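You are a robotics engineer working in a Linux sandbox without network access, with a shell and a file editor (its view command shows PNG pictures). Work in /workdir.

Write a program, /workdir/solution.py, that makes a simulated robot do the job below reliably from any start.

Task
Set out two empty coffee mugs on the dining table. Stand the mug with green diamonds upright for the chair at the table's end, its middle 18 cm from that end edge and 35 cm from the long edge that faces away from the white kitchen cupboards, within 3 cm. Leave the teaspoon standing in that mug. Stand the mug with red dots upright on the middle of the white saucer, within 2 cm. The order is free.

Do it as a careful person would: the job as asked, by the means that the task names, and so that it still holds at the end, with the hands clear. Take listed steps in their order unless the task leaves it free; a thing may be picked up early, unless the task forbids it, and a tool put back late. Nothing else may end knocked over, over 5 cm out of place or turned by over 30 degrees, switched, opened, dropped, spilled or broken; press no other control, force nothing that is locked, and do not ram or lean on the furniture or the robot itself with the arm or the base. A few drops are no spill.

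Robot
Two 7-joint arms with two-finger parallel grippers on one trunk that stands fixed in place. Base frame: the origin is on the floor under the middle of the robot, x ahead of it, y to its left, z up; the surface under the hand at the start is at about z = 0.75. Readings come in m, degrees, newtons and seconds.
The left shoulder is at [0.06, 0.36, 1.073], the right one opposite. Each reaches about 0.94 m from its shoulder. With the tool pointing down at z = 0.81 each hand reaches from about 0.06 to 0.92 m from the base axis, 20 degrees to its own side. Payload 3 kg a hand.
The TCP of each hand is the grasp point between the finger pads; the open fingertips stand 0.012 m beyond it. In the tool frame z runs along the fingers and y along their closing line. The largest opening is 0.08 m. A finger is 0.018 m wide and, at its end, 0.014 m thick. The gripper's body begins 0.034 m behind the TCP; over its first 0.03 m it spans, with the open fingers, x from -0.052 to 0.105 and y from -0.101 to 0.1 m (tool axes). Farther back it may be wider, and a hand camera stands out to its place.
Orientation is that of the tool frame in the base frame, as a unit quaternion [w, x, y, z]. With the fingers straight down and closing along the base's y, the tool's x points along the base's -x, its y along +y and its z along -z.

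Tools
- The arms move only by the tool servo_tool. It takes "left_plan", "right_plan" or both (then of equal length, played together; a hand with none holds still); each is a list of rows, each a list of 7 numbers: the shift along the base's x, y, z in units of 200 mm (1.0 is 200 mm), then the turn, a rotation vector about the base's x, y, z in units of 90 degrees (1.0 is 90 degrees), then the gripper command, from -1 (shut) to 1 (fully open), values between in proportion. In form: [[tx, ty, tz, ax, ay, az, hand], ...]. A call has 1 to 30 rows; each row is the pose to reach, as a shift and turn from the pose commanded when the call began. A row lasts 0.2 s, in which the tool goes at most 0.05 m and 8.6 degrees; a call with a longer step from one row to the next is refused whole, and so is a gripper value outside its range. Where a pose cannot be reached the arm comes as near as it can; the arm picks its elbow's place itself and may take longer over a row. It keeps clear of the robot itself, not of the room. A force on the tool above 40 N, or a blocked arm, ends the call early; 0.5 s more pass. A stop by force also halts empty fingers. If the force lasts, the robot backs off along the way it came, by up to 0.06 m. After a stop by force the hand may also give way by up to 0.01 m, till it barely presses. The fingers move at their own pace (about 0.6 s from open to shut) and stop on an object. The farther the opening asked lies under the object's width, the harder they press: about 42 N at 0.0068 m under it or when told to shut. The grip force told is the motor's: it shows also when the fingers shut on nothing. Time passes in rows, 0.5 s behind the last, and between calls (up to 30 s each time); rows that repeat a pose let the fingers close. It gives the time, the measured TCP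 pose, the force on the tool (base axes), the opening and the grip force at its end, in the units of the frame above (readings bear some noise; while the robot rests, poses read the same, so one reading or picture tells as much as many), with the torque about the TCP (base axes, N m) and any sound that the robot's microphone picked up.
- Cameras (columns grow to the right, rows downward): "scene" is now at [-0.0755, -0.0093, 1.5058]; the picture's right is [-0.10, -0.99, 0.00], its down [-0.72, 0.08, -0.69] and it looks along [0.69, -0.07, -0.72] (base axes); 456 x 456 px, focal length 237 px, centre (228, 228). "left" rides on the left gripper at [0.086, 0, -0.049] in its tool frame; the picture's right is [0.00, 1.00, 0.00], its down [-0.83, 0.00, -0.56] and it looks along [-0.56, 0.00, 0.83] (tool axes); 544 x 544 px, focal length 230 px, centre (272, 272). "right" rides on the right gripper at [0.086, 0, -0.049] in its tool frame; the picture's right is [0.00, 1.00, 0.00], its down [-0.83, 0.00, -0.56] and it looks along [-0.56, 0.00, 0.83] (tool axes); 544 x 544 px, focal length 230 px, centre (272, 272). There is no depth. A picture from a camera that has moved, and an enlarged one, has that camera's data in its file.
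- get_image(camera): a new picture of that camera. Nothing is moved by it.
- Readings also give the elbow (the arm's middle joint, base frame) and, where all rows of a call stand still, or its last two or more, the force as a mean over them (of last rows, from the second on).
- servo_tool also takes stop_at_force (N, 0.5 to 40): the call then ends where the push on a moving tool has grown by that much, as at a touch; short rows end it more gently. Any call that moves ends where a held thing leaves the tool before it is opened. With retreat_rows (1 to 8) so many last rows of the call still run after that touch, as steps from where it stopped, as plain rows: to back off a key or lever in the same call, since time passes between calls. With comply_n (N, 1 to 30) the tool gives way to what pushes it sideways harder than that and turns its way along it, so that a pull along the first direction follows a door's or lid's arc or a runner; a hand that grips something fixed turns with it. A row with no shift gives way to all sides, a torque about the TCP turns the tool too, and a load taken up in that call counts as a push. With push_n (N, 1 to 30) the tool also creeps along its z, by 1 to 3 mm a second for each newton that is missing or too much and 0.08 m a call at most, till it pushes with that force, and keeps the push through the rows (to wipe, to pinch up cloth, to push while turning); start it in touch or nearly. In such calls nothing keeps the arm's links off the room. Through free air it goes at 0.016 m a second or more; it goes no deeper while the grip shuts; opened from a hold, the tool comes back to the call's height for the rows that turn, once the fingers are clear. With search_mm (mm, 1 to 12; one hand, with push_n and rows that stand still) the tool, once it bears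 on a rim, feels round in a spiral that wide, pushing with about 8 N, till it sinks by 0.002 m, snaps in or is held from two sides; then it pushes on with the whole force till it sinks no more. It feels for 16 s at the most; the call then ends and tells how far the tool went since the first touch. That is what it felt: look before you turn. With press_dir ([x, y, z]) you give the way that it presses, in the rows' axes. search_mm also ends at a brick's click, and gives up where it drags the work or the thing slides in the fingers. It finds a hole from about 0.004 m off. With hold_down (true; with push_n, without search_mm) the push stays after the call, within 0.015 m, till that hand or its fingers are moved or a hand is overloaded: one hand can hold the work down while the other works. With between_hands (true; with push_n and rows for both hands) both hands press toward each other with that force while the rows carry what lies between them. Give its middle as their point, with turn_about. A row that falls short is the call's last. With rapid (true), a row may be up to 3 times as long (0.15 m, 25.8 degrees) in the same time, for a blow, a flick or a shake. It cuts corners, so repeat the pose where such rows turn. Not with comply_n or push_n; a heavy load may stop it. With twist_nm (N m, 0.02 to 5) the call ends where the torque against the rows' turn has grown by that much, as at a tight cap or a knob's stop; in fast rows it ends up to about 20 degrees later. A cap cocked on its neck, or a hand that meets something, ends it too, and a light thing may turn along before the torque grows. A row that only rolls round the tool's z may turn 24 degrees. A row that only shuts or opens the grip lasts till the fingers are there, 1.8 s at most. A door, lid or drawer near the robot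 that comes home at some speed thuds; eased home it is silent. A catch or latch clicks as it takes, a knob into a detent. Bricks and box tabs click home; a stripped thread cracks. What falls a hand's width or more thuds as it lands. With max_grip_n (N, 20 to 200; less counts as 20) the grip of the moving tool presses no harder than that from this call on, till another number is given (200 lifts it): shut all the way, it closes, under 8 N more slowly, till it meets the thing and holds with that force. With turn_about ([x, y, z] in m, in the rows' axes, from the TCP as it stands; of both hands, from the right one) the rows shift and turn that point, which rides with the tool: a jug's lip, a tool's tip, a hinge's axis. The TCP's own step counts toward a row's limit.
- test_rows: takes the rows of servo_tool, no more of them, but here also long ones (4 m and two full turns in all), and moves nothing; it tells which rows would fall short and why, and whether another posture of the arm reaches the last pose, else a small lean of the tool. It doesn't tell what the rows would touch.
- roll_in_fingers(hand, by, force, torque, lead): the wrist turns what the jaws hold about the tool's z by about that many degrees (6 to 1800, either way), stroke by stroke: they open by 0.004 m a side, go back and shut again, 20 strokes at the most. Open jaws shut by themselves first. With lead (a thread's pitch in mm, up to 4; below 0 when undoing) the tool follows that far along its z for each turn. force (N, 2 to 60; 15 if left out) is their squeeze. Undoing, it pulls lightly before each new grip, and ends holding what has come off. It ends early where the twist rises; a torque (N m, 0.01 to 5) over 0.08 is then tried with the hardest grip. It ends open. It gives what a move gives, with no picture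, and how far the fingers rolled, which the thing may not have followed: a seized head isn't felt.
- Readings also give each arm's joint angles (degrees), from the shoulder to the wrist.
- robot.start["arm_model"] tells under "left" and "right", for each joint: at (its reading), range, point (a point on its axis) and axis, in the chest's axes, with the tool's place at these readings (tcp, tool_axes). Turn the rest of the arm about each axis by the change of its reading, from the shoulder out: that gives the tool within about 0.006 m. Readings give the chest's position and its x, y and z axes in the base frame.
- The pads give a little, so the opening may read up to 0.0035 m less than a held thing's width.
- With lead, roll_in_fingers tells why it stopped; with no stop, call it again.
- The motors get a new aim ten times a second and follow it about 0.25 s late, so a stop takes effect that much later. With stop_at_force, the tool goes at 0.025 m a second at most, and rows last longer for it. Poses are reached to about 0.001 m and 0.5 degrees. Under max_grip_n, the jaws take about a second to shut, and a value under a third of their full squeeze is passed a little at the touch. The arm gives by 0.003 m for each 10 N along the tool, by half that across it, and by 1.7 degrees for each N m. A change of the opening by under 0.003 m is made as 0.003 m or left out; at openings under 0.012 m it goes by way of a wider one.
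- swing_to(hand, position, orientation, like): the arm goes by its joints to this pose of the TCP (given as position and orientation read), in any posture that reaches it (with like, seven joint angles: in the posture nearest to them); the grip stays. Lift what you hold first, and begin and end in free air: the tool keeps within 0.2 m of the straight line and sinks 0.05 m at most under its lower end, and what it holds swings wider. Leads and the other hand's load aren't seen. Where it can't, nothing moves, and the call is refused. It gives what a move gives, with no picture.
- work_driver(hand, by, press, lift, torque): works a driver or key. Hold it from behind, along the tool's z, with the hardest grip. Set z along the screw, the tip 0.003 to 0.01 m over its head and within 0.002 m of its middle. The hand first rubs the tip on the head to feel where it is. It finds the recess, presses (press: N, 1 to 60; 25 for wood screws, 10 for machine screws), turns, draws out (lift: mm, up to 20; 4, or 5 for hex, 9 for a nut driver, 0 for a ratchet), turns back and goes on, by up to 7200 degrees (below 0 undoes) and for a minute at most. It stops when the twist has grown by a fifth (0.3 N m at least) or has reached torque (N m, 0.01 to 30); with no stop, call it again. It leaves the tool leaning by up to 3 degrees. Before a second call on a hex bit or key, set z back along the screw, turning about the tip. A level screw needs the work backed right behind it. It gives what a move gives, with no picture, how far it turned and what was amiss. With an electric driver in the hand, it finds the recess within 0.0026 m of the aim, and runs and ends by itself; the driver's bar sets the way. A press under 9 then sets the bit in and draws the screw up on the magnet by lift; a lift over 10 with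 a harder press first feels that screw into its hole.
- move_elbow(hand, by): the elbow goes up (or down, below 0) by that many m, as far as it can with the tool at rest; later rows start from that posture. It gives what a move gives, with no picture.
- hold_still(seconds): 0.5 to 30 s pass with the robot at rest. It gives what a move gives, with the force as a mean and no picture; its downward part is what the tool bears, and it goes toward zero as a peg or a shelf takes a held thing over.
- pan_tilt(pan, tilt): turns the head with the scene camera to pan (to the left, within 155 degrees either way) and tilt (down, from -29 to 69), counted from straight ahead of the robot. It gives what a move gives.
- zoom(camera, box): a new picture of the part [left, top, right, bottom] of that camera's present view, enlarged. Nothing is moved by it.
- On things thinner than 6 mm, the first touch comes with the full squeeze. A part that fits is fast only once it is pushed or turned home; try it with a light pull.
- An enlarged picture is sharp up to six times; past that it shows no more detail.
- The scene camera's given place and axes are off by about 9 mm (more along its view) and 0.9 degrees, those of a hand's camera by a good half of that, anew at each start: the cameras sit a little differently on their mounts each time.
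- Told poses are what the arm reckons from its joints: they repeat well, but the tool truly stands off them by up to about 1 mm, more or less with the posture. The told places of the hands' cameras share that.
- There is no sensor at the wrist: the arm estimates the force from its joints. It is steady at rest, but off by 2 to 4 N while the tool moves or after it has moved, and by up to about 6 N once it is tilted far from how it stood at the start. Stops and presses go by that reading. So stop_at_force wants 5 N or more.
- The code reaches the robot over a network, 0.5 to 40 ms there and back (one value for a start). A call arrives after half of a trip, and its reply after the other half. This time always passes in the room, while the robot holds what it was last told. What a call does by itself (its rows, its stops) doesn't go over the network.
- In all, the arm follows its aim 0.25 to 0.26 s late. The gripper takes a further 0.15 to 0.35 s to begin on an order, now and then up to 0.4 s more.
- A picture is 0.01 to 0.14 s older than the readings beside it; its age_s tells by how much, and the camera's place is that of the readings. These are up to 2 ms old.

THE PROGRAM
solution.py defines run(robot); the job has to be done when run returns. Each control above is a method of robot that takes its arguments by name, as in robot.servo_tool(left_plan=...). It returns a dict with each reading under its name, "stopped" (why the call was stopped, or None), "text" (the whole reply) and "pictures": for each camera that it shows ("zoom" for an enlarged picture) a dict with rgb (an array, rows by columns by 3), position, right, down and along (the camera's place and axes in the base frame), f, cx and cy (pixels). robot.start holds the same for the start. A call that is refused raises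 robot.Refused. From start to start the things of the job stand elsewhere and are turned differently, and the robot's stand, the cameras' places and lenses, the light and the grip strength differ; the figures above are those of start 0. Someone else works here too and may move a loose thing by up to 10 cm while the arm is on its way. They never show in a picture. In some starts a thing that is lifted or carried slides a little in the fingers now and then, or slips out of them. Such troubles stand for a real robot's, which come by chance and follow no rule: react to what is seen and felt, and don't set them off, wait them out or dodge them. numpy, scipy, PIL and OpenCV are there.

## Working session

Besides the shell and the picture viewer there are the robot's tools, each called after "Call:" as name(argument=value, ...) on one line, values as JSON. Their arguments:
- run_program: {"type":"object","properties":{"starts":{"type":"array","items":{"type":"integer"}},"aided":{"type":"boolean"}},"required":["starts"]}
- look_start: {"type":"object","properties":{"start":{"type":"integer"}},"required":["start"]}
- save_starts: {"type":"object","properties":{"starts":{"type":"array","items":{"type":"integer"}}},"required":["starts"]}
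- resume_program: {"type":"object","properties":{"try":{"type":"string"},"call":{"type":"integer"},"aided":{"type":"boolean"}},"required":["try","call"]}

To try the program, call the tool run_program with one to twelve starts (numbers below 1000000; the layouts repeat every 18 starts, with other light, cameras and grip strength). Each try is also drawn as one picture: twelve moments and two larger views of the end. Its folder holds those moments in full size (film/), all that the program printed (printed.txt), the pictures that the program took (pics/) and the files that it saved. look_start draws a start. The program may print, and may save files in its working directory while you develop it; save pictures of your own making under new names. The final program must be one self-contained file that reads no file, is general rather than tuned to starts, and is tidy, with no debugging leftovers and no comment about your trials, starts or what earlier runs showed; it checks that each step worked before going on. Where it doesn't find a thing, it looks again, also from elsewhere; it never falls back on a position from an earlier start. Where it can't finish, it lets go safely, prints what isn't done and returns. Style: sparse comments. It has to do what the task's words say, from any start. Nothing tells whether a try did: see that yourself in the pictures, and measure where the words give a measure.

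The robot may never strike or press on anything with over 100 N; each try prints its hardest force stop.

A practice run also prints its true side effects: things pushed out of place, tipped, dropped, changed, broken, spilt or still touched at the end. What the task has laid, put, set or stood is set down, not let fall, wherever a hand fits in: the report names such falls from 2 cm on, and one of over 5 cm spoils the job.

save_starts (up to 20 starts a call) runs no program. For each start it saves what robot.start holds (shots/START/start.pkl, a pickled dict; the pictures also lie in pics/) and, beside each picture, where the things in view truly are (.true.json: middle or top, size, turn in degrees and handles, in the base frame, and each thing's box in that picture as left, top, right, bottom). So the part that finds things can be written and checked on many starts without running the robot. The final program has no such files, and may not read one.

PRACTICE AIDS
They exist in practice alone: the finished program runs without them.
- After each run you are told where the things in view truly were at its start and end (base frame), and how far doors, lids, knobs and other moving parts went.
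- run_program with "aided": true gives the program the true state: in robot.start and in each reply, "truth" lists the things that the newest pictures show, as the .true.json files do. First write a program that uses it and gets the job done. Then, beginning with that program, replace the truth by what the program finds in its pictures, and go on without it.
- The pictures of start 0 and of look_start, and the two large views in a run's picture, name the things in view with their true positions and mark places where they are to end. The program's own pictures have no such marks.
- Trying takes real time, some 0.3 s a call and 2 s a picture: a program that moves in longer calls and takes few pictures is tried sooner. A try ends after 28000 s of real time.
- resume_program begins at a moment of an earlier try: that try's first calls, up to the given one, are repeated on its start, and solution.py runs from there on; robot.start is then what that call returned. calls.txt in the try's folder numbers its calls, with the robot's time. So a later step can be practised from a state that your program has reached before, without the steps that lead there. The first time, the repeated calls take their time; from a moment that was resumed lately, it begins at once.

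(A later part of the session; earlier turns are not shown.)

Call:
run_program(starts=[500,501,502,503,504,505,506,507,508])

```text
start 500: the program ran to its end; ended at 288 s after 156 calls; force stops 0; side effects: none; picture: runs/033_start500/film.png
truly, at the start (base frame, m): diamond mug middle [0.682, -0.16, 0.794], turned 0.0 degrees; east half dining table top top [0.96, 0.3, 0.75], turned -90.0 degrees; teaspoon middle [0.701, 0.088, 0.757], turned -135.0 degrees; dotted mug middle [0.72, 0.277, 0.794], turned 90.0 degrees; saucer middle [0.48, -0.103, 0.761], turned 95.0 degrees; kitchen scale tare button middle [0.814, 0.095, 0.769], slid to -0.0 (shut 0.0, open 0.002)
truly, at the end (base frame, m): diamond mug middle [0.757, -0.22, 0.794], turned -6.0 degrees; east half dining table top top [0.96, 0.3, 0.75], turned -90.0 degrees; teaspoon middle [0.726, -0.192, 0.823], turned -64.0 degrees; dotted mug middle [0.483, -0.097, 0.802], turned 84.0 degrees; saucer middle [0.48, -0.103, 0.761], turned 95.0 degrees; drinking glass middle [0.75, 0.45, 0.795], turned -90.0 degrees
truly, parts that move: kitchen scale tare button slides from 0 (shut) to 2 (open) mm: -0 at the start, -0 to -0 on the way, -0 at the end; candle lighter igniter slides from 0 (shut) to 3 (open) mm: -0 at the start, -0 to -0 on the way, -0 at the end; candle lighter gas slider slides from 0 (shut) to 12 (open) mm: 0 at the start, 0 to 0 on the way, 0 at the end; soda maker head slides from 0 (shut) to 52 (open) mm: 0.2 at the start, 0.2 to 0.2 on the way, 0.2 at the end
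Done.

start 501: the program ran to its end; ended at 304 s after 143 calls; force stops 0; side effects: none; picture: runs/033_start501/film.png
truly, at the start (base frame, m): diamond mug middle [0.57, -0.145, 0.794], turned 0.0 degrees; east half dining table top top [1.01, 0.25, 0.75], turned -90.0 degrees; teaspoon middle [0.761, -0.115, 0.757], turned 171.0 degrees; dotted mug middle [0.748, 0.154, 0.794], turned 90.0 degrees; saucer middle [0.571, 0.059, 0.761], turned 17.0 degrees; kitchen scale tare button middle [0.864, 0.045, 0.769], slid to -0.0 (shut 0.0, open 0.002); drinking glass middle [0.8, 0.4, 0.795], turned -90.0 degrees
truly, at the end (base frame, m): diamond mug middle [0.807, -0.269, 0.794], turned 4.0 degrees; east half dining table top top [1.01, 0.25, 0.75], turned -90.0 degrees; teaspoon middle [0.795, -0.24, 0.823], turned -98.0 degrees; dotted mug middle [0.567, 0.067, 0.802], turned 90.0 degrees; saucer middle [0.571, 0.059, 0.761], turned 17.0 degrees
truly, parts that move: kitchen scale tare button slides from 0 (shut) to 2 (open) mm: -0 at the start, -0 to -0 on the way, -0 at the end; candle lighter igniter slides from 0 (shut) to 3 (open) mm: -0 at the start, -0 to -0 on the way, -0 at the end; candle lighter gas slider slides from 0 (shut) to 12 (open) mm: 0 at the start, 0 to 0 on the way, 0 at the end; soda maker head slides from 0 (shut) to 52 (open) mm: 0.2 at the start, 0.2 to 0.2 on the way, 0.2 at the end
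Done.

start 502: the program ran to its end; ended at 488 s after 222 calls; force stops 0; side effects: none; picture: runs/033_start502/film.png
truly, at the start (base frame, m): diamond mug middle [0.623, -0.266, 0.794], turned 0.0 degrees; east half dining table top top [0.96, 0.25, 0.75], turned -90.0 degrees; teaspoon middle [0.718, -0.047, 0.757], turned 74.0 degrees; dotted mug middle [0.729, 0.11, 0.794], turned 90.0 degrees; saucer middle [0.502, 0.038, 0.761], turned 63.0 degrees; kitchen scale tare button middle [0.814, 0.045, 0.769], slid to -0.0 (shut 0.0, open 0.002)
truly, at the end (base frame, m): diamond mug middle [0.762, -0.264, 0.794], turned -3.0 degrees; east half dining table top top [0.96, 0.25, 0.75], turned -90.0 degrees; teaspoon middle [0.731, -0.238, 0.823], turned -68.0 degrees; dotted mug middle [0.506, 0.045, 0.802], turned 82.0 degrees; saucer middle [0.502, 0.038, 0.761], turned 63.0 degrees; drinking glass middle [0.75, 0.4, 0.795], turned -90.0 degrees
truly, parts that move: kitchen scale tare button slides from 0 (shut) to 2 (open) mm: -0 at the start, -0 to -0 on the way, -0 at the end; candle lighter gas slider slides from 0 (shut) to 12 (open) mm: 0 at the start, 0 to 0 on the way, 0 at the end; candle lighter igniter slides from 0 (shut) to 3 (open) mm: -0 at the start, -0 to -0 on the way, -0 at the end; soda maker head slides from 0 (shut) to 52 (open) mm: 0.2 at the start, 0.2 to 0.2 on the way, 0.2 at the end; soda maker gas button slides from 0 (shut) to 8 (open) mm: -0 at the start, -0 to -0 on the way, -0 at the end
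Looking again: the mug is not where it was seen
Done.

start 503: the program ran to its end; ended at 286 s after 157 calls; force stops 0; side effects: none; picture: runs/033_start503/film.png
truly, at the start (base frame, m): diamond mug middle [0.606, -0.116, 0.794], turned 0.0 degrees; east half dining table top top [0.96, 0.3, 0.75], turned -90.0 degrees; teaspoon middle [0.686, 0.059, 0.757], turned 50.0 degrees; dotted mug middle [0.695, 0.255, 0.794], turned 90.0 degrees; saucer middle [0.528, 0.177, 0.761], turned -9.0 degrees; kitchen scale tare button middle [0.814, 0.095, 0.769], slid to -0.0 (shut 0.0, open 0.002); drinking glass middle [0.75, 0.45, 0.795], turned -90.0 degrees
truly, at the end (base frame, m): diamond mug middle [0.757, -0.226, 0.794], turned -8.0 degrees; east half dining table top top [0.96, 0.3, 0.75], turned -90.0 degrees; teaspoon middle [0.727, -0.197, 0.823], turned -66.0 degrees; dotted mug middle [0.531, 0.186, 0.802], turned 82.0 degrees; saucer middle [0.528, 0.177, 0.761], turned -9.0 degrees; drinking glass middle [0.75, 0.45, 0.795], turned -90.0 degrees
truly, parts that move: kitchen scale tare button slides from 0 (shut) to 2 (open) mm: -0 at the start, -0 to -0 on the way, -0 at the end; candle lighter igniter slides from 0 (shut) to 3 (open) mm: -0 at the start, -0 to -0 on the way, -0 at the end; candle lighter gas slider slides from 0 (shut) to 12 (open) mm: 0 at the start, 0 to 0 on the way, 0 at the end; soda maker head slides from 0 (shut) to 52 (open) mm: 0.2 at the start, 0.2 to 0.2 on the way, 0.2 at the end; soda maker gas button slides from 0 (shut) to 8 (open) mm: -0 at the start, -0 to -0 on the way, -0 at the end
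Done.

start 504: the program ran to its end; ended at 502 s after 204 calls; force stops 0; side effects: none; picture: runs/033_start504/film.png
truly, at the start (base frame, m): diamond mug middle [0.584, -0.192, 0.794], turned 0.0 degrees; east half dining table top top [0.96, 0.35, 0.75], turned -90.0 degrees; teaspoon middle [0.753, -0.03, 0.757], turned -77.0 degrees; dotted mug middle [0.67, 0.207, 0.794], turned 90.0 degrees; saucer middle [0.579, 0.038, 0.761], turned -63.0 degrees; kitchen scale tare button middle [0.814, 0.145, 0.769], slid to -0.0 (shut 0.0, open 0.002)
truly, at the end (base frame, m): diamond mug middle [0.763, -0.17, 0.794], turned 0.0 degrees; east half dining table top top [0.96, 0.35, 0.75], turned -90.0 degrees; teaspoon middle [0.733, -0.143, 0.823], turned -57.0 degrees; dotted mug middle [0.581, 0.049, 0.802], turned 82.0 degrees; saucer middle [0.579, 0.038, 0.761], turned -63.0 degrees
truly, parts that move: kitchen scale tare button slides from 0 (shut) to 2 (open) mm: -0 at the start, -0 to -0 on the way, -0 at the end; candle lighter gas slider slides from 0 (shut) to 12 (open) mm: 0 at the start, 0 to 0 on the way, 0 at the end; soda maker head slides from 0 (shut) to 52 (open) mm: 0.2 at the start, 0.2 to 0.2 on the way, 0.2 at the end; candle lighter igniter slides from 0 (shut) to 3 (open) mm: -0 at the start, -0 to -0 on the way, -0 at the end; soda maker gas button slides from 0 (shut) to 8 (open) mm: -0 at the start, -0 to -0 on the way, -0 at the end
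Done.

start 505: the program ran to its end; ended at 744 s after 312 calls; force stops 0; side effects: none; picture: runs/033_start505/film.png
truly, at the start (base frame, m): diamond mug middle [0.461, -0.18, 0.794], turned 0.0 degrees; east half dining table top top [0.96, 0.25, 0.75], turned -90.0 degrees; teaspoon middle [0.683, -0.079, 0.757], turned -35.0 degrees; dotted mug middle [0.708, 0.046, 0.794], turned 90.0 degrees; saucer middle [0.508, -0.003, 0.761], turned -123.0 degrees
truly, at the end (base frame, m): diamond mug middle [0.756, -0.271, 0.794], turned 4.0 degrees; east half dining table top top [0.96, 0.25, 0.75], turned -90.0 degrees; teaspoon middle [0.745, -0.244, 0.822], turned -89.0 degrees; dotted mug middle [0.512, 0.008, 0.802], turned 82.0 degrees; saucer middle [0.508, -0.003, 0.761], turned -123.0 degrees; drinking glass middle [0.75, 0.4, 0.795], turned -90.0 degrees
truly, parts that move: candle lighter gas slider slides from 0 (shut) to 12 (open) mm: 0 at the start, 0 to 0 on the way, 0 at the end; candle lighter igniter slides from 0 (shut) to 3 (open) mm: -0 at the start, -0 to -0 on the way, -0 at the end; kitchen scale tare button slides from 0 (shut) to 2 (open) mm: -0 at the start, -0 to -0 on the way, -0 at the end; soda maker head slides from 0 (shut) to 52 (open) mm: 0.2 at the start, 0.2 to 0.2 on the way, 0.2 at the end
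Looking again: stopped in row 5 (right hand): the held thing left the tool; the commanded pose is now the measured one
Looking again: stopped in row 5 (right hand): the held thing left the tool; the commanded pose is now the measured one
Looking again: the thing has moved
Looking again: stopped in row 3 (right hand): the held thing left the tool; the commanded pose is now the measured one
Looking again: stopped in row 3 (right hand): the held thing left the tool; the commanded pose is now the measured one
Done.

start 506: the program ran to its end; ended at 61 s after 43 calls; force stops 0; side effects: none; picture: runs/033_start506/film.png
truly, at the start (base frame, m): diamond mug middle [0.525, -0.129, 0.794], turned 0.0 degrees; east half dining table top top [0.96, 0.35, 0.75], turned -90.0 degrees; teaspoon middle [0.67, 0.029, 0.757], turned -46.0 degrees; dotted mug middle [0.687, 0.243, 0.794], turned 90.0 degrees; saucer middle [0.478, 0.092, 0.761], turned 41.0 degrees; kitchen scale tare button middle [0.814, 0.145, 0.769], slid to -0.0 (shut 0.0, open 0.002); drinking glass middle [0.85, 0.02, 0.795], turned -90.0 degrees; kitchen scale middle [0.9, 0.2, 0.759], turned -90.0 degrees
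truly, at the end (base frame, m): diamond mug middle [0.525, -0.129, 0.794], turned 0.0 degrees; east half dining table top top [0.96, 0.35, 0.75], turned -90.0 degrees; teaspoon middle [0.67, 0.029, 0.757], turned -46.0 degrees; dotted mug middle [0.687, 0.243, 0.794], turned 90.0 degrees; saucer middle [0.478, 0.092, 0.761], turned 41.0 degrees
truly, parts that move: kitchen scale tare button slides from 0 (shut) to 2 (open) mm: -0 at the start, -0 to -0 on the way, -0 at the end; candle lighter gas slider slides from 0 (shut) to 12 (open) mm: 0 at the start, 0 to 0 on the way, 0 at the end; soda maker head slides from 0 (shut) to 52 (open) mm: 0.2 at the start, 0.2 to 0.2 on the way, 0.2 at the end; candle lighter igniter slides from 0 (shut) to 3 (open) mm: -0 at the start, -0 to -0 on the way, -0 at the end; soda maker gas button slides from 0 (shut) to 8 (open) mm: -0 at the start, -0 to -0 on the way, -0 at the end
Giving up: a mug was not found standing
Not done: the dotted mug on the saucer; the diamond mug at its place; the teaspoon in the diamond mug

start 507: the program ran to its end; ended at 480 s after 217 calls; force stops 0; side effects: none; picture: runs/033_start507/film.png
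truly, at the start (base frame, m): diamond mug middle [0.663, -0.161, 0.794], turned 0.0 degrees; east half dining table top top [0.96, 0.3, 0.75], turned -90.0 degrees; teaspoon middle [0.77, -0.077, 0.757], turned 80.0 degrees; dotted mug middle [0.703, 0.086, 0.794], turned 90.0 degrees; saucer middle [0.483, 0.064, 0.761], turned 140.0 degrees; kitchen scale tare button middle [0.814, 0.095, 0.769], slid to -0.0 (shut 0.0, open 0.002); drinking glass middle [0.85, -0.03, 0.795], turned -90.0 degrees; kitchen scale middle [0.9, 0.15, 0.759], turned -90.0 degrees; drinking glass middle [0.75, 0.45, 0.795], turned -90.0 degrees
truly, at the end (base frame, m): diamond mug middle [0.76, -0.224, 0.794], turned -6.0 degrees; east half dining table top top [0.96, 0.3, 0.75], turned -90.0 degrees; teaspoon middle [0.729, -0.196, 0.823], turned -65.0 degrees; dotted mug middle [0.487, 0.072, 0.802], turned 85.0 degrees; saucer middle [0.483, 0.064, 0.761], turned 140.0 degrees; drinking glass middle [0.75, 0.45, 0.795], turned -90.0 degrees
truly, parts that move: kitchen scale tare button slides from 0 (shut) to 2 (open) mm: -0 at the start, -0 to -0 on the way, -0 at the end; candle lighter gas slider slides from 0 (shut) to 12 (open) mm: 0 at the start, 0 to 0 on the way, 0 at the end; candle lighter igniter slides from 0 (shut) to 3 (open) mm: -0 at the start, -0 to -0 on the way, -0 at the end; soda maker head slides from 0 (shut) to 52 (open) mm: 0.2 at the start, 0.2 to 0.2 on the way, 0.2 at the end; soda maker gas button slides from 0 (shut) to 8 (open) mm: -0 at the start, -0 to -0 on the way, -0 at the end
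Done.

start 508: the program ran to its end; ended at 474 s after 201 calls; force stops 0; side effects: none; picture: runs/033_start508/film.png
truly, at the start (base frame, m): diamond mug middle [0.544, -0.145, 0.794], turned 0.0 degrees; east half dining table top top [0.96, 0.3, 0.75], turned -90.0 degrees; teaspoon middle [0.745, -0.056, 0.757], turned 96.0 degrees; dotted mug middle [0.738, 0.131, 0.794], turned 90.0 degrees; saucer middle [0.535, 0.026, 0.761], turned 14.0 degrees; drinking glass middle [0.75, 0.45, 0.795], turned -90.0 degrees; kitchen scale tare button middle [0.814, 0.095, 0.769], slid to -0.0 (shut 0.0, open 0.002)
truly, at the end (base frame, m): diamond mug middle [0.759, -0.223, 0.794], turned -5.0 degrees; east half dining table top top [0.96, 0.3, 0.75], turned -90.0 degrees; teaspoon middle [0.73, -0.194, 0.823], turned -59.0 degrees; dotted mug middle [0.534, 0.036, 0.802], turned 85.0 degrees; saucer middle [0.535, 0.026, 0.761], turned 14.0 degrees; drinking glass middle [0.75, 0.45, 0.795], turned -90.0 degrees; candle lighter igniter middle [0.749, 0.622, 0.889], slid to -0.0 (shut 0.0, open 0.003)
truly, parts that move: kitchen scale tare button slides from 0 (shut) to 2 (open) mm: -0 at the start, -0 to -0 on the way, -0 at the end; candle lighter igniter slides from 0 (shut) to 3 (open) mm: -0 at the start, -0 to -0 on the way, -0 at the end; candle lighter gas slider slides from 0 (shut) to 12 (open) mm: 0 at the start, 0 to 0 on the way, 0 at the end; soda maker head slides from 0 (shut) to 52 (open) mm: 0.2 at the start, 0.2 to 0.2 on the way, 0.2 at the end
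Done.
```

```bash
cd /workdir && ls runs/033_start506 runs/033_start506/pics | head -80 && cat runs/033_start506/calls.txt | cut -c1-160 | head -60 && sed -n 400,640p solution.py
```

```text
runs/033_start506:
calls.txt
film
film.png
pics
printed.txt
solution.py

runs/033_start506/pics:
000_left.json
000_left.png
000_right.json
000_right.png
000_scene.json
000_scene.png
004_left.json
004_left.png
007_left.json
007_left.png
009_left.json
009_left.png
011_right.json
011_right.png
014_right.json
014_right.png
016_right.json
016_right.png
019_left.json
019_left.png
021_left.json
021_left.png
023_left.json
023_left.png
027_right.json
027_right.png
030_right.json
030_right.png
032_right.json
032_right.png
036_left.json
036_left.png
038_left.json
038_left.png
040_left.json
040_left.png
044_right.json
044_right.png
046_right.json
046_right.png
049_right.json
049_right.png
1 1.6 s servo_tool
2 2.7 s servo_tool
3 4.8 s servo_tool
4 4.9 s get_image
5 7.0 s servo_tool
6 7.1 s get_image
7 8.8 s servo_tool
8 8.9 s get_image
9 11.1 s servo_tool
10 11.1 s get_image
11 13.3 s servo_tool
12 13.3 s get_image
13 15.5 s servo_tool
14 15.5 s get_image
15 21.1 s servo_tool
16 21.1 s get_image
17 23.3 s servo_tool
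18 23.3 s get_image
19 25.1 s servo_tool
20 25.1 s get_image
21 26.6 s servo_tool
22 29.6 s servo_tool
23 29.6 s get_image
24 31.8 s servo_tool
25 31.8 s get_image
26 34.0 s servo_tool
27 34.0 s get_image
28 35.4 s servo_tool
29 41.3 s servo_tool
30 41.4 s get_image
31 43.3 s servo_tool
32 43.3 s get_image
33 45.4 s servo_tool
34 45.4 s get_image
35 46.8 s servo_tool
36 48.7 s servo_tool
37 48.8 s get_image
38 50.3 s servo_tool
39 50.4 s get_image
40 52.4 s servo_tool
41 52.4 s get_image
42 53.8 s servo_tool
43 61.1 s swing_to
    score = np.nan_to_num(mean_seen(np.stack(scores, -1), 1.5 / len(views))).prod(0)
    return bearings[np.argmax(ndimage.gaussian_filter1d(score, 1, mode="wrap"))]


def find_mug(views, space, saucer, colour):
    body = space[..., 3:8].mean(2)
    score = np.maximum(ring_mean(body, 0.0, 0.036) - 0.65, 0) * (2 - ring_mean(body, 0.048, 0.065))
    i, j = np.nonzero(score)
    score[i, j] *= pattern_share(views, np.c_[GRID_X[i], GRID_Y[j]], colour)
    best, most = None, 0.0
    for guess in [saucer] + [xy for _, xy in peaks(score, GRID_X, GRID_Y, 7, 0.02)]:
        foot = SAUCER_FLOOR if distance(guess, saucer) < SAUCER_R - 0.02 else 0.0
        xy, support = fit_mug(views, guess, foot)
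        share = pattern_share(views, xy[None], colour)[0]
        if support > 0.3 and share > 0.3 and support * share > most:
            best, most = (xy, foot), support * share
    return best and Mug(best[0], handle_bearing(views, *best), best[1])


def fit_spoon(view, guess):
    """Fits a lying spoon: its outline has to stand out, and the table round it must not."""
    depth = np.linalg.norm(point(guess.xy) - view.position)
    oddness, gap = view.oddness(depth), 0.002 + 1.5 * depth / view.focal
    ends = np.array([[0.07 + gap, 0, 0.009]] * 4 + [[-0.069 - gap, 0, 0.002]] * 3)
    inside = np.vstack([spoon_outline(0, 0.3), spoon_outline(0, 0.85)])
    outside = np.vstack([spoon_outline(gap), ends])

    def score(trials, stage):
        origins = np.c_[trials[:, :2], np.full(len(trials), TABLE_Z)][:, None]
        axes = frame(trials[:, 2]).transpose(0, 2, 1)

        def mean(shape):
            values, bowl = view.sample(oddness, origins + shape @ axes), shape[:, 0] > NECK
            return (mean_seen(values[:, bowl], 0.6) + mean_seen(values[:, ~bowl], 0.3)) / 2
        return np.nan_to_num(mean(inside) - mean(outside))
    best, support = climb(score, [*guess.xy, guess.yaw], [
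        ((0.012, 0.012, 9), (0.002, 0.002, 3)), ((0.002, 0.002, 2.25), (0.0005, 0.0005, 0.75))])
    return Spoon(best[:2], best[2]), support


def spoon_guesses(views, table):
    """Places where something thin and spoon-shaped stands out from the table in most views."""
    cell = 0.002
    xs, ys = np.arange(0.28, 1.0, cell), np.arange(-0.55, 0.5, cell)
    plans = [v.plan_view(v.oddness(v.position[2] - TABLE_Z), xs, ys, 0.008, np.nan) for v in views]
    odd = np.nan_to_num(mean_seen(np.stack(plans, -1), 1.5 / len(views)))
    busy = np.maximum(odd, np.min([v.plan_view(v.china, xs, ys, 0.008, 1.0) for v in views], 0))

    def response(image, shape, yaw):
        kernel = np.zeros((91, 91), np.float32)
        cells = np.rint((shape @ frame(yaw).T)[:, :2] / cell + 45).astype(int)
        np.add.at(kernel, tuple(cells.T), 1)
        return np.maximum(cv2.filter2D(image.astype(np.float32), -1, kernel / len(shape)), 0)
    core, around = np.vstack([spoon_outline(0, 0), spoon_outline(0, 0.6)]), spoon_outline(0.011)
    bowl, yaws = core[:, 0] > NECK, np.arange(0.0, 360, 6)
    scores = np.array([np.sqrt(response(odd, core[bowl], a) * response(odd, core[~bowl], a))
                       - response(busy, around, a) for a in yaws])
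    on_table = table.inset(lattice(xs, ys)).reshape(odd.shape) > 0
    return [Spoon(xy, yaws[scores[:, i, j].argmax()])
            for (i, j), xy in peaks(scores.max(0) * on_table, xs, ys, 4, 0.04)]


def find_spoon(views, table):
    """The lying spoon that three views agree on and that is not the edge of something pale."""
    best, most = None, 0.4
    for guess in spoon_guesses(views, table):
        fits = []
        for v in views:
            spoon, support = fit_spoon(v, guess)
            pale = mean_seen(v.sample(v.china, spoon.points(0.012)).reshape(2, -1))
            fits.append((spoon, support * (1 - np.nan_to_num(pale).max())))
        spoons, supports = zip(*sorted(fits, key=lambda fit: fit[1])[-3:])
        if np.mean(supports) > most:
            best = Spoon(np.median([s.xy for s in spoons], 0), np.median([s.yaw for s in spoons]))
            most = np.mean(supports)
    return best


def standing_spoon(mug, leans, along):
    """Points along spoons in the mug; a lean is the bearing on the rim and the tip's offset."""
    tip = point(mug.xy, mug.foot + MUG_FLOOR) + np.c_[leans[:, 1:], np.zeros(len(leans))]
    rim = point(mug.xy, mug.foot + MUG_H) + (MUG_R - MUG_WALL - 0.002) * heading(leans[:, 0])
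    ways = (rim - tip) / np.linalg.norm(rim - tip, axis=1, keepdims=True)
    return tip[:, None] + along[:, None] * ways[:, None]


def ridge(view, image, lines):
    """By how much the image along each line differs from both sides in the same sense."""
    across = np.cross(lines[:, -1] - lines[:, 0], lines[:, 0] - view.position)[:, None]
    across *= 0.006 / np.linalg.norm(across, axis=2, keepdims=True)
    left, right = (step_across(view, image, lines, lines + side) for side in (across, -across))
    return np.maximum(np.minimum(left, right), np.minimum(-left, -right))


def find_standing_spoon(views, mug):
    """Points along the steel handle that rises out of the mug, if enough views show one."""
    offsets = np.arange(-0.024, 0.025, 0.008)
    leans = lattice(np.arange(0.0, 360, 3), offsets, offsets)
    leans = leans[np.hypot(leans[:, 1], leans[:, 2]) < 0.026]
    ring, scores = heading(np.arange(0.0, 360, 10)), [np.zeros(len(leans))] * 3
    for v in views:
        xy, support = fit_mug([v], mug.xy, mug.foot)
        if support > 0.3:
            seen = replace(mug, xy=xy)
            mouth = point(xy, mug.foot + MUG_H) + (MUG_R - MUG_WALL) * ring
            wall = np.where(v.silhouette(seen.points()) & ~v.silhouette(mouth), np.nan, 0)
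            lines = standing_spoon(seen, leans, np.linspace(0.045, 0.132, 20))
            steel = np.clip(np.maximum(ridge(v, v.light + wall, lines) / 0.25,
                                       ridge(v, v.blueness + wall, lines) / 0.15), 0, 1)
            scores.append(np.nansum(steel, 1) / (np.isfinite(steel).sum(1) + 4))
    score = np.sort(scores, 0)[-2 - len(views) // 4:].mean(0)
    if score.max() < 0.36:
        return None
    return standing_spoon(mug, leans[[score.argmax()]], np.linspace(0, 0.145, 30))[0]


@dataclass
class Hold:
    """A pinch of the spoon: where along it, and how far the fingers lean away from the camera.

    The camera is on the bowl's side unless flipped. Skewed jaws swing the spoon round.
    """
    along: float
    pitch: float
    flip: bool = False
    skew: float = 0.0

    @property
    def opening(self):
        return 0.028 if self.along < NECK else 0.052 + abs(self.skew) / 6000

    def pose(self, spoon):
        """The tool's pose with its fingertips on the table."""
        lean = np.radians(abs(self.pitch))
        height = 0.012 * np.cos(lean) + 0.009 * np.sin(lean)
        return np.array([*point(spoon.xy, height) + self.along * heading(spoon.yaw),
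                         spoon.yaw + (0 if self.flip else 180) + self.skew, self.pitch, 0])

    def shape(self, points):
        """Points of the held spoon's frame in the tool's."""
        spoon = Spoon(np.zeros(2), 0.0)
        return in_tool(point(spoon.xy) + points, replace(self, skew=0.0).pose(spoon))


def fit_hold(view, guess):
    """Measures from its outline how the spoon sits in the fingers."""
    colours = np.log(np.moveaxis(view.rgb, 2, 0))
    inner, outer = spoon_outline(-0.0008), spoon_outline(0.0008)
    bowl = inner[:, 0] > NECK
    tip = np.array([[0.069, 0, 0.009]] * 3), np.array([[0.0715, 0, 0.009]] * 3)
    rims = np.stack([np.vstack([inner[bowl], tip[0]]), np.vstack([outer[bowl], tip[1]])])

    def score(trials, stage):
        points = np.array([Hold(a, p).shape(rims) + [0, side, 0] for a, p, side in trials])
        seen = np.array([view.sample(c, placed(points, view.pose)) for c in colours])
        contrast = np.clip(np.abs(seen[:, :, 0] - seen[:, :, 1]).mean(0) / 0.35, 0, 1)
        drift = np.abs(trials[:, 0] - guess.along) * 3 + np.abs(trials[:, 1] - guess.pitch) * 0.002
        return np.nan_to_num(mean_seen(contrast, 0.7)) - drift
    best, support = climb(score, [guess.along, guess.pitch, 0], [
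        ((0.015, 30, 0.003), (0.0015, 2.5, 0.001)), ((0.001, 2, 0.0005), (0.0005, 1, 0.0005))])
    return Hold(*best[:2]), support


@dataclass
class Table:
    """The near long edge and the end edge, each as its offset along its inward normal."""
    yaw: float
    side: float
    end: float

    def inset(self, xy):
        local = np.asarray(xy)[..., :2] @ frame(self.yaw)[:2, :2]
        return np.minimum(local[..., 0] - self.side, local[..., 1] - self.end)

    def spot(self, from_side, from_end):
        return frame(self.yaw)[:2, :2] @ [self.side + from_side, self.end + from_end]


def edge_strength(views, lines, normal):
    """The colour step across each line that three views agree on at the table's height."""
    strengths = []
    for v in views:
        inner, outer = lines + 0.005 * normal, lines - 0.005 * normal
        steps = [mean_seen(np.clip(step_across(v, image, inner, outer) / full, -1, 1), 0.4)
                 for image, full in ((v.blueness, 0.06), (v.greenness, 0.06), (v.light, 0.2))]
        strengths.append(np.nan_to_num(np.linalg.norm(steps, axis=0)))
    return np.sort(strengths, 0)[-3:].prod(0) ** (1 / 3)


def find_table(views, things):
    """Finds the two edges as the strongest straight steps beyond the things on the table."""
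    def strongest(yaws, axis, offsets, span):
        found = []
        for yaw in yaws:
            normal, along = frame(yaw).T[[axis, 1 - axis]]
            lines = offsets[:, None, None] * normal + span[:, None] * along + raised(TABLE_Z)
            strength = ndimage.gaussian_filter1d(edge_strength(views, lines, normal), 1)
            found.append((strength.max(), yaw, offsets[strength.argmax()]))
        return max(found)
    low = np.min(things, 0)
    side_strength, yaw, side = strongest(np.arange(-12, 12.1, 0.5), 0,
                                         np.arange(0.2, low[0], 0.002), np.linspace(-0.2, 0.4, 60))
    end_strength, _, end = strongest([yaw], 1, np.arange(-0.7, low[1] - 0.03, 0.002),
                                     side + np.linspace(0.12, 0.45, 60))
    return Table(yaw, side - EDGE_INSET, end) if min(side_strength, end_strength) > 0.4 else None


# ---------------------------------------------------------------- moving

def between(poses, step, turn=7.0):
    """Poses from the second to the last, filled in so that no stride is longer than these."""
    filled = []
    for a, b in zip(poses, poses[1:]):
        count = max(np.linalg.norm((b - a)[:3]) / step, np.linalg.norm((b - a)[3:]) / turn, 1)
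        filled.extend(np.linspace(a, b, int(np.ceil(count)) + 1)[1:])
    return np.array(filled)


class Arm:
    def __init__(self, robot, side):
        self.robot, self.side, self.reply = robot, side, robot.start
        self.outward = 1 if side == "left" else -1
        self.grip, self.yaw, self.mount, self.tried = 1.0, 0.0, np.zeros(6), []
        model, chest = robot.start["arm_model"][side], np.array(robot.start["chest axes"])
        self.rest, self.limits = np.array(model["at"]), np.array(model["range"])
        self.pivots = robot.start["chest position"] + np.array(model["point"]) @ chest
        self.hinges = np.array(model["axis"]) @ chest
        self.first_pose = self.pose

    def read(self, name):
        return self.reply[f"{self.side}_{name}"]

    @property
    def pose(self):
        axes = Rotation.from_quat(np.roll(self.read("orientation"), -1)).as_matrix()
        return pose_of(self.read("position"), axes, self.yaw)

    @property
    def width(self):
        return self.read("gripper_width")
```

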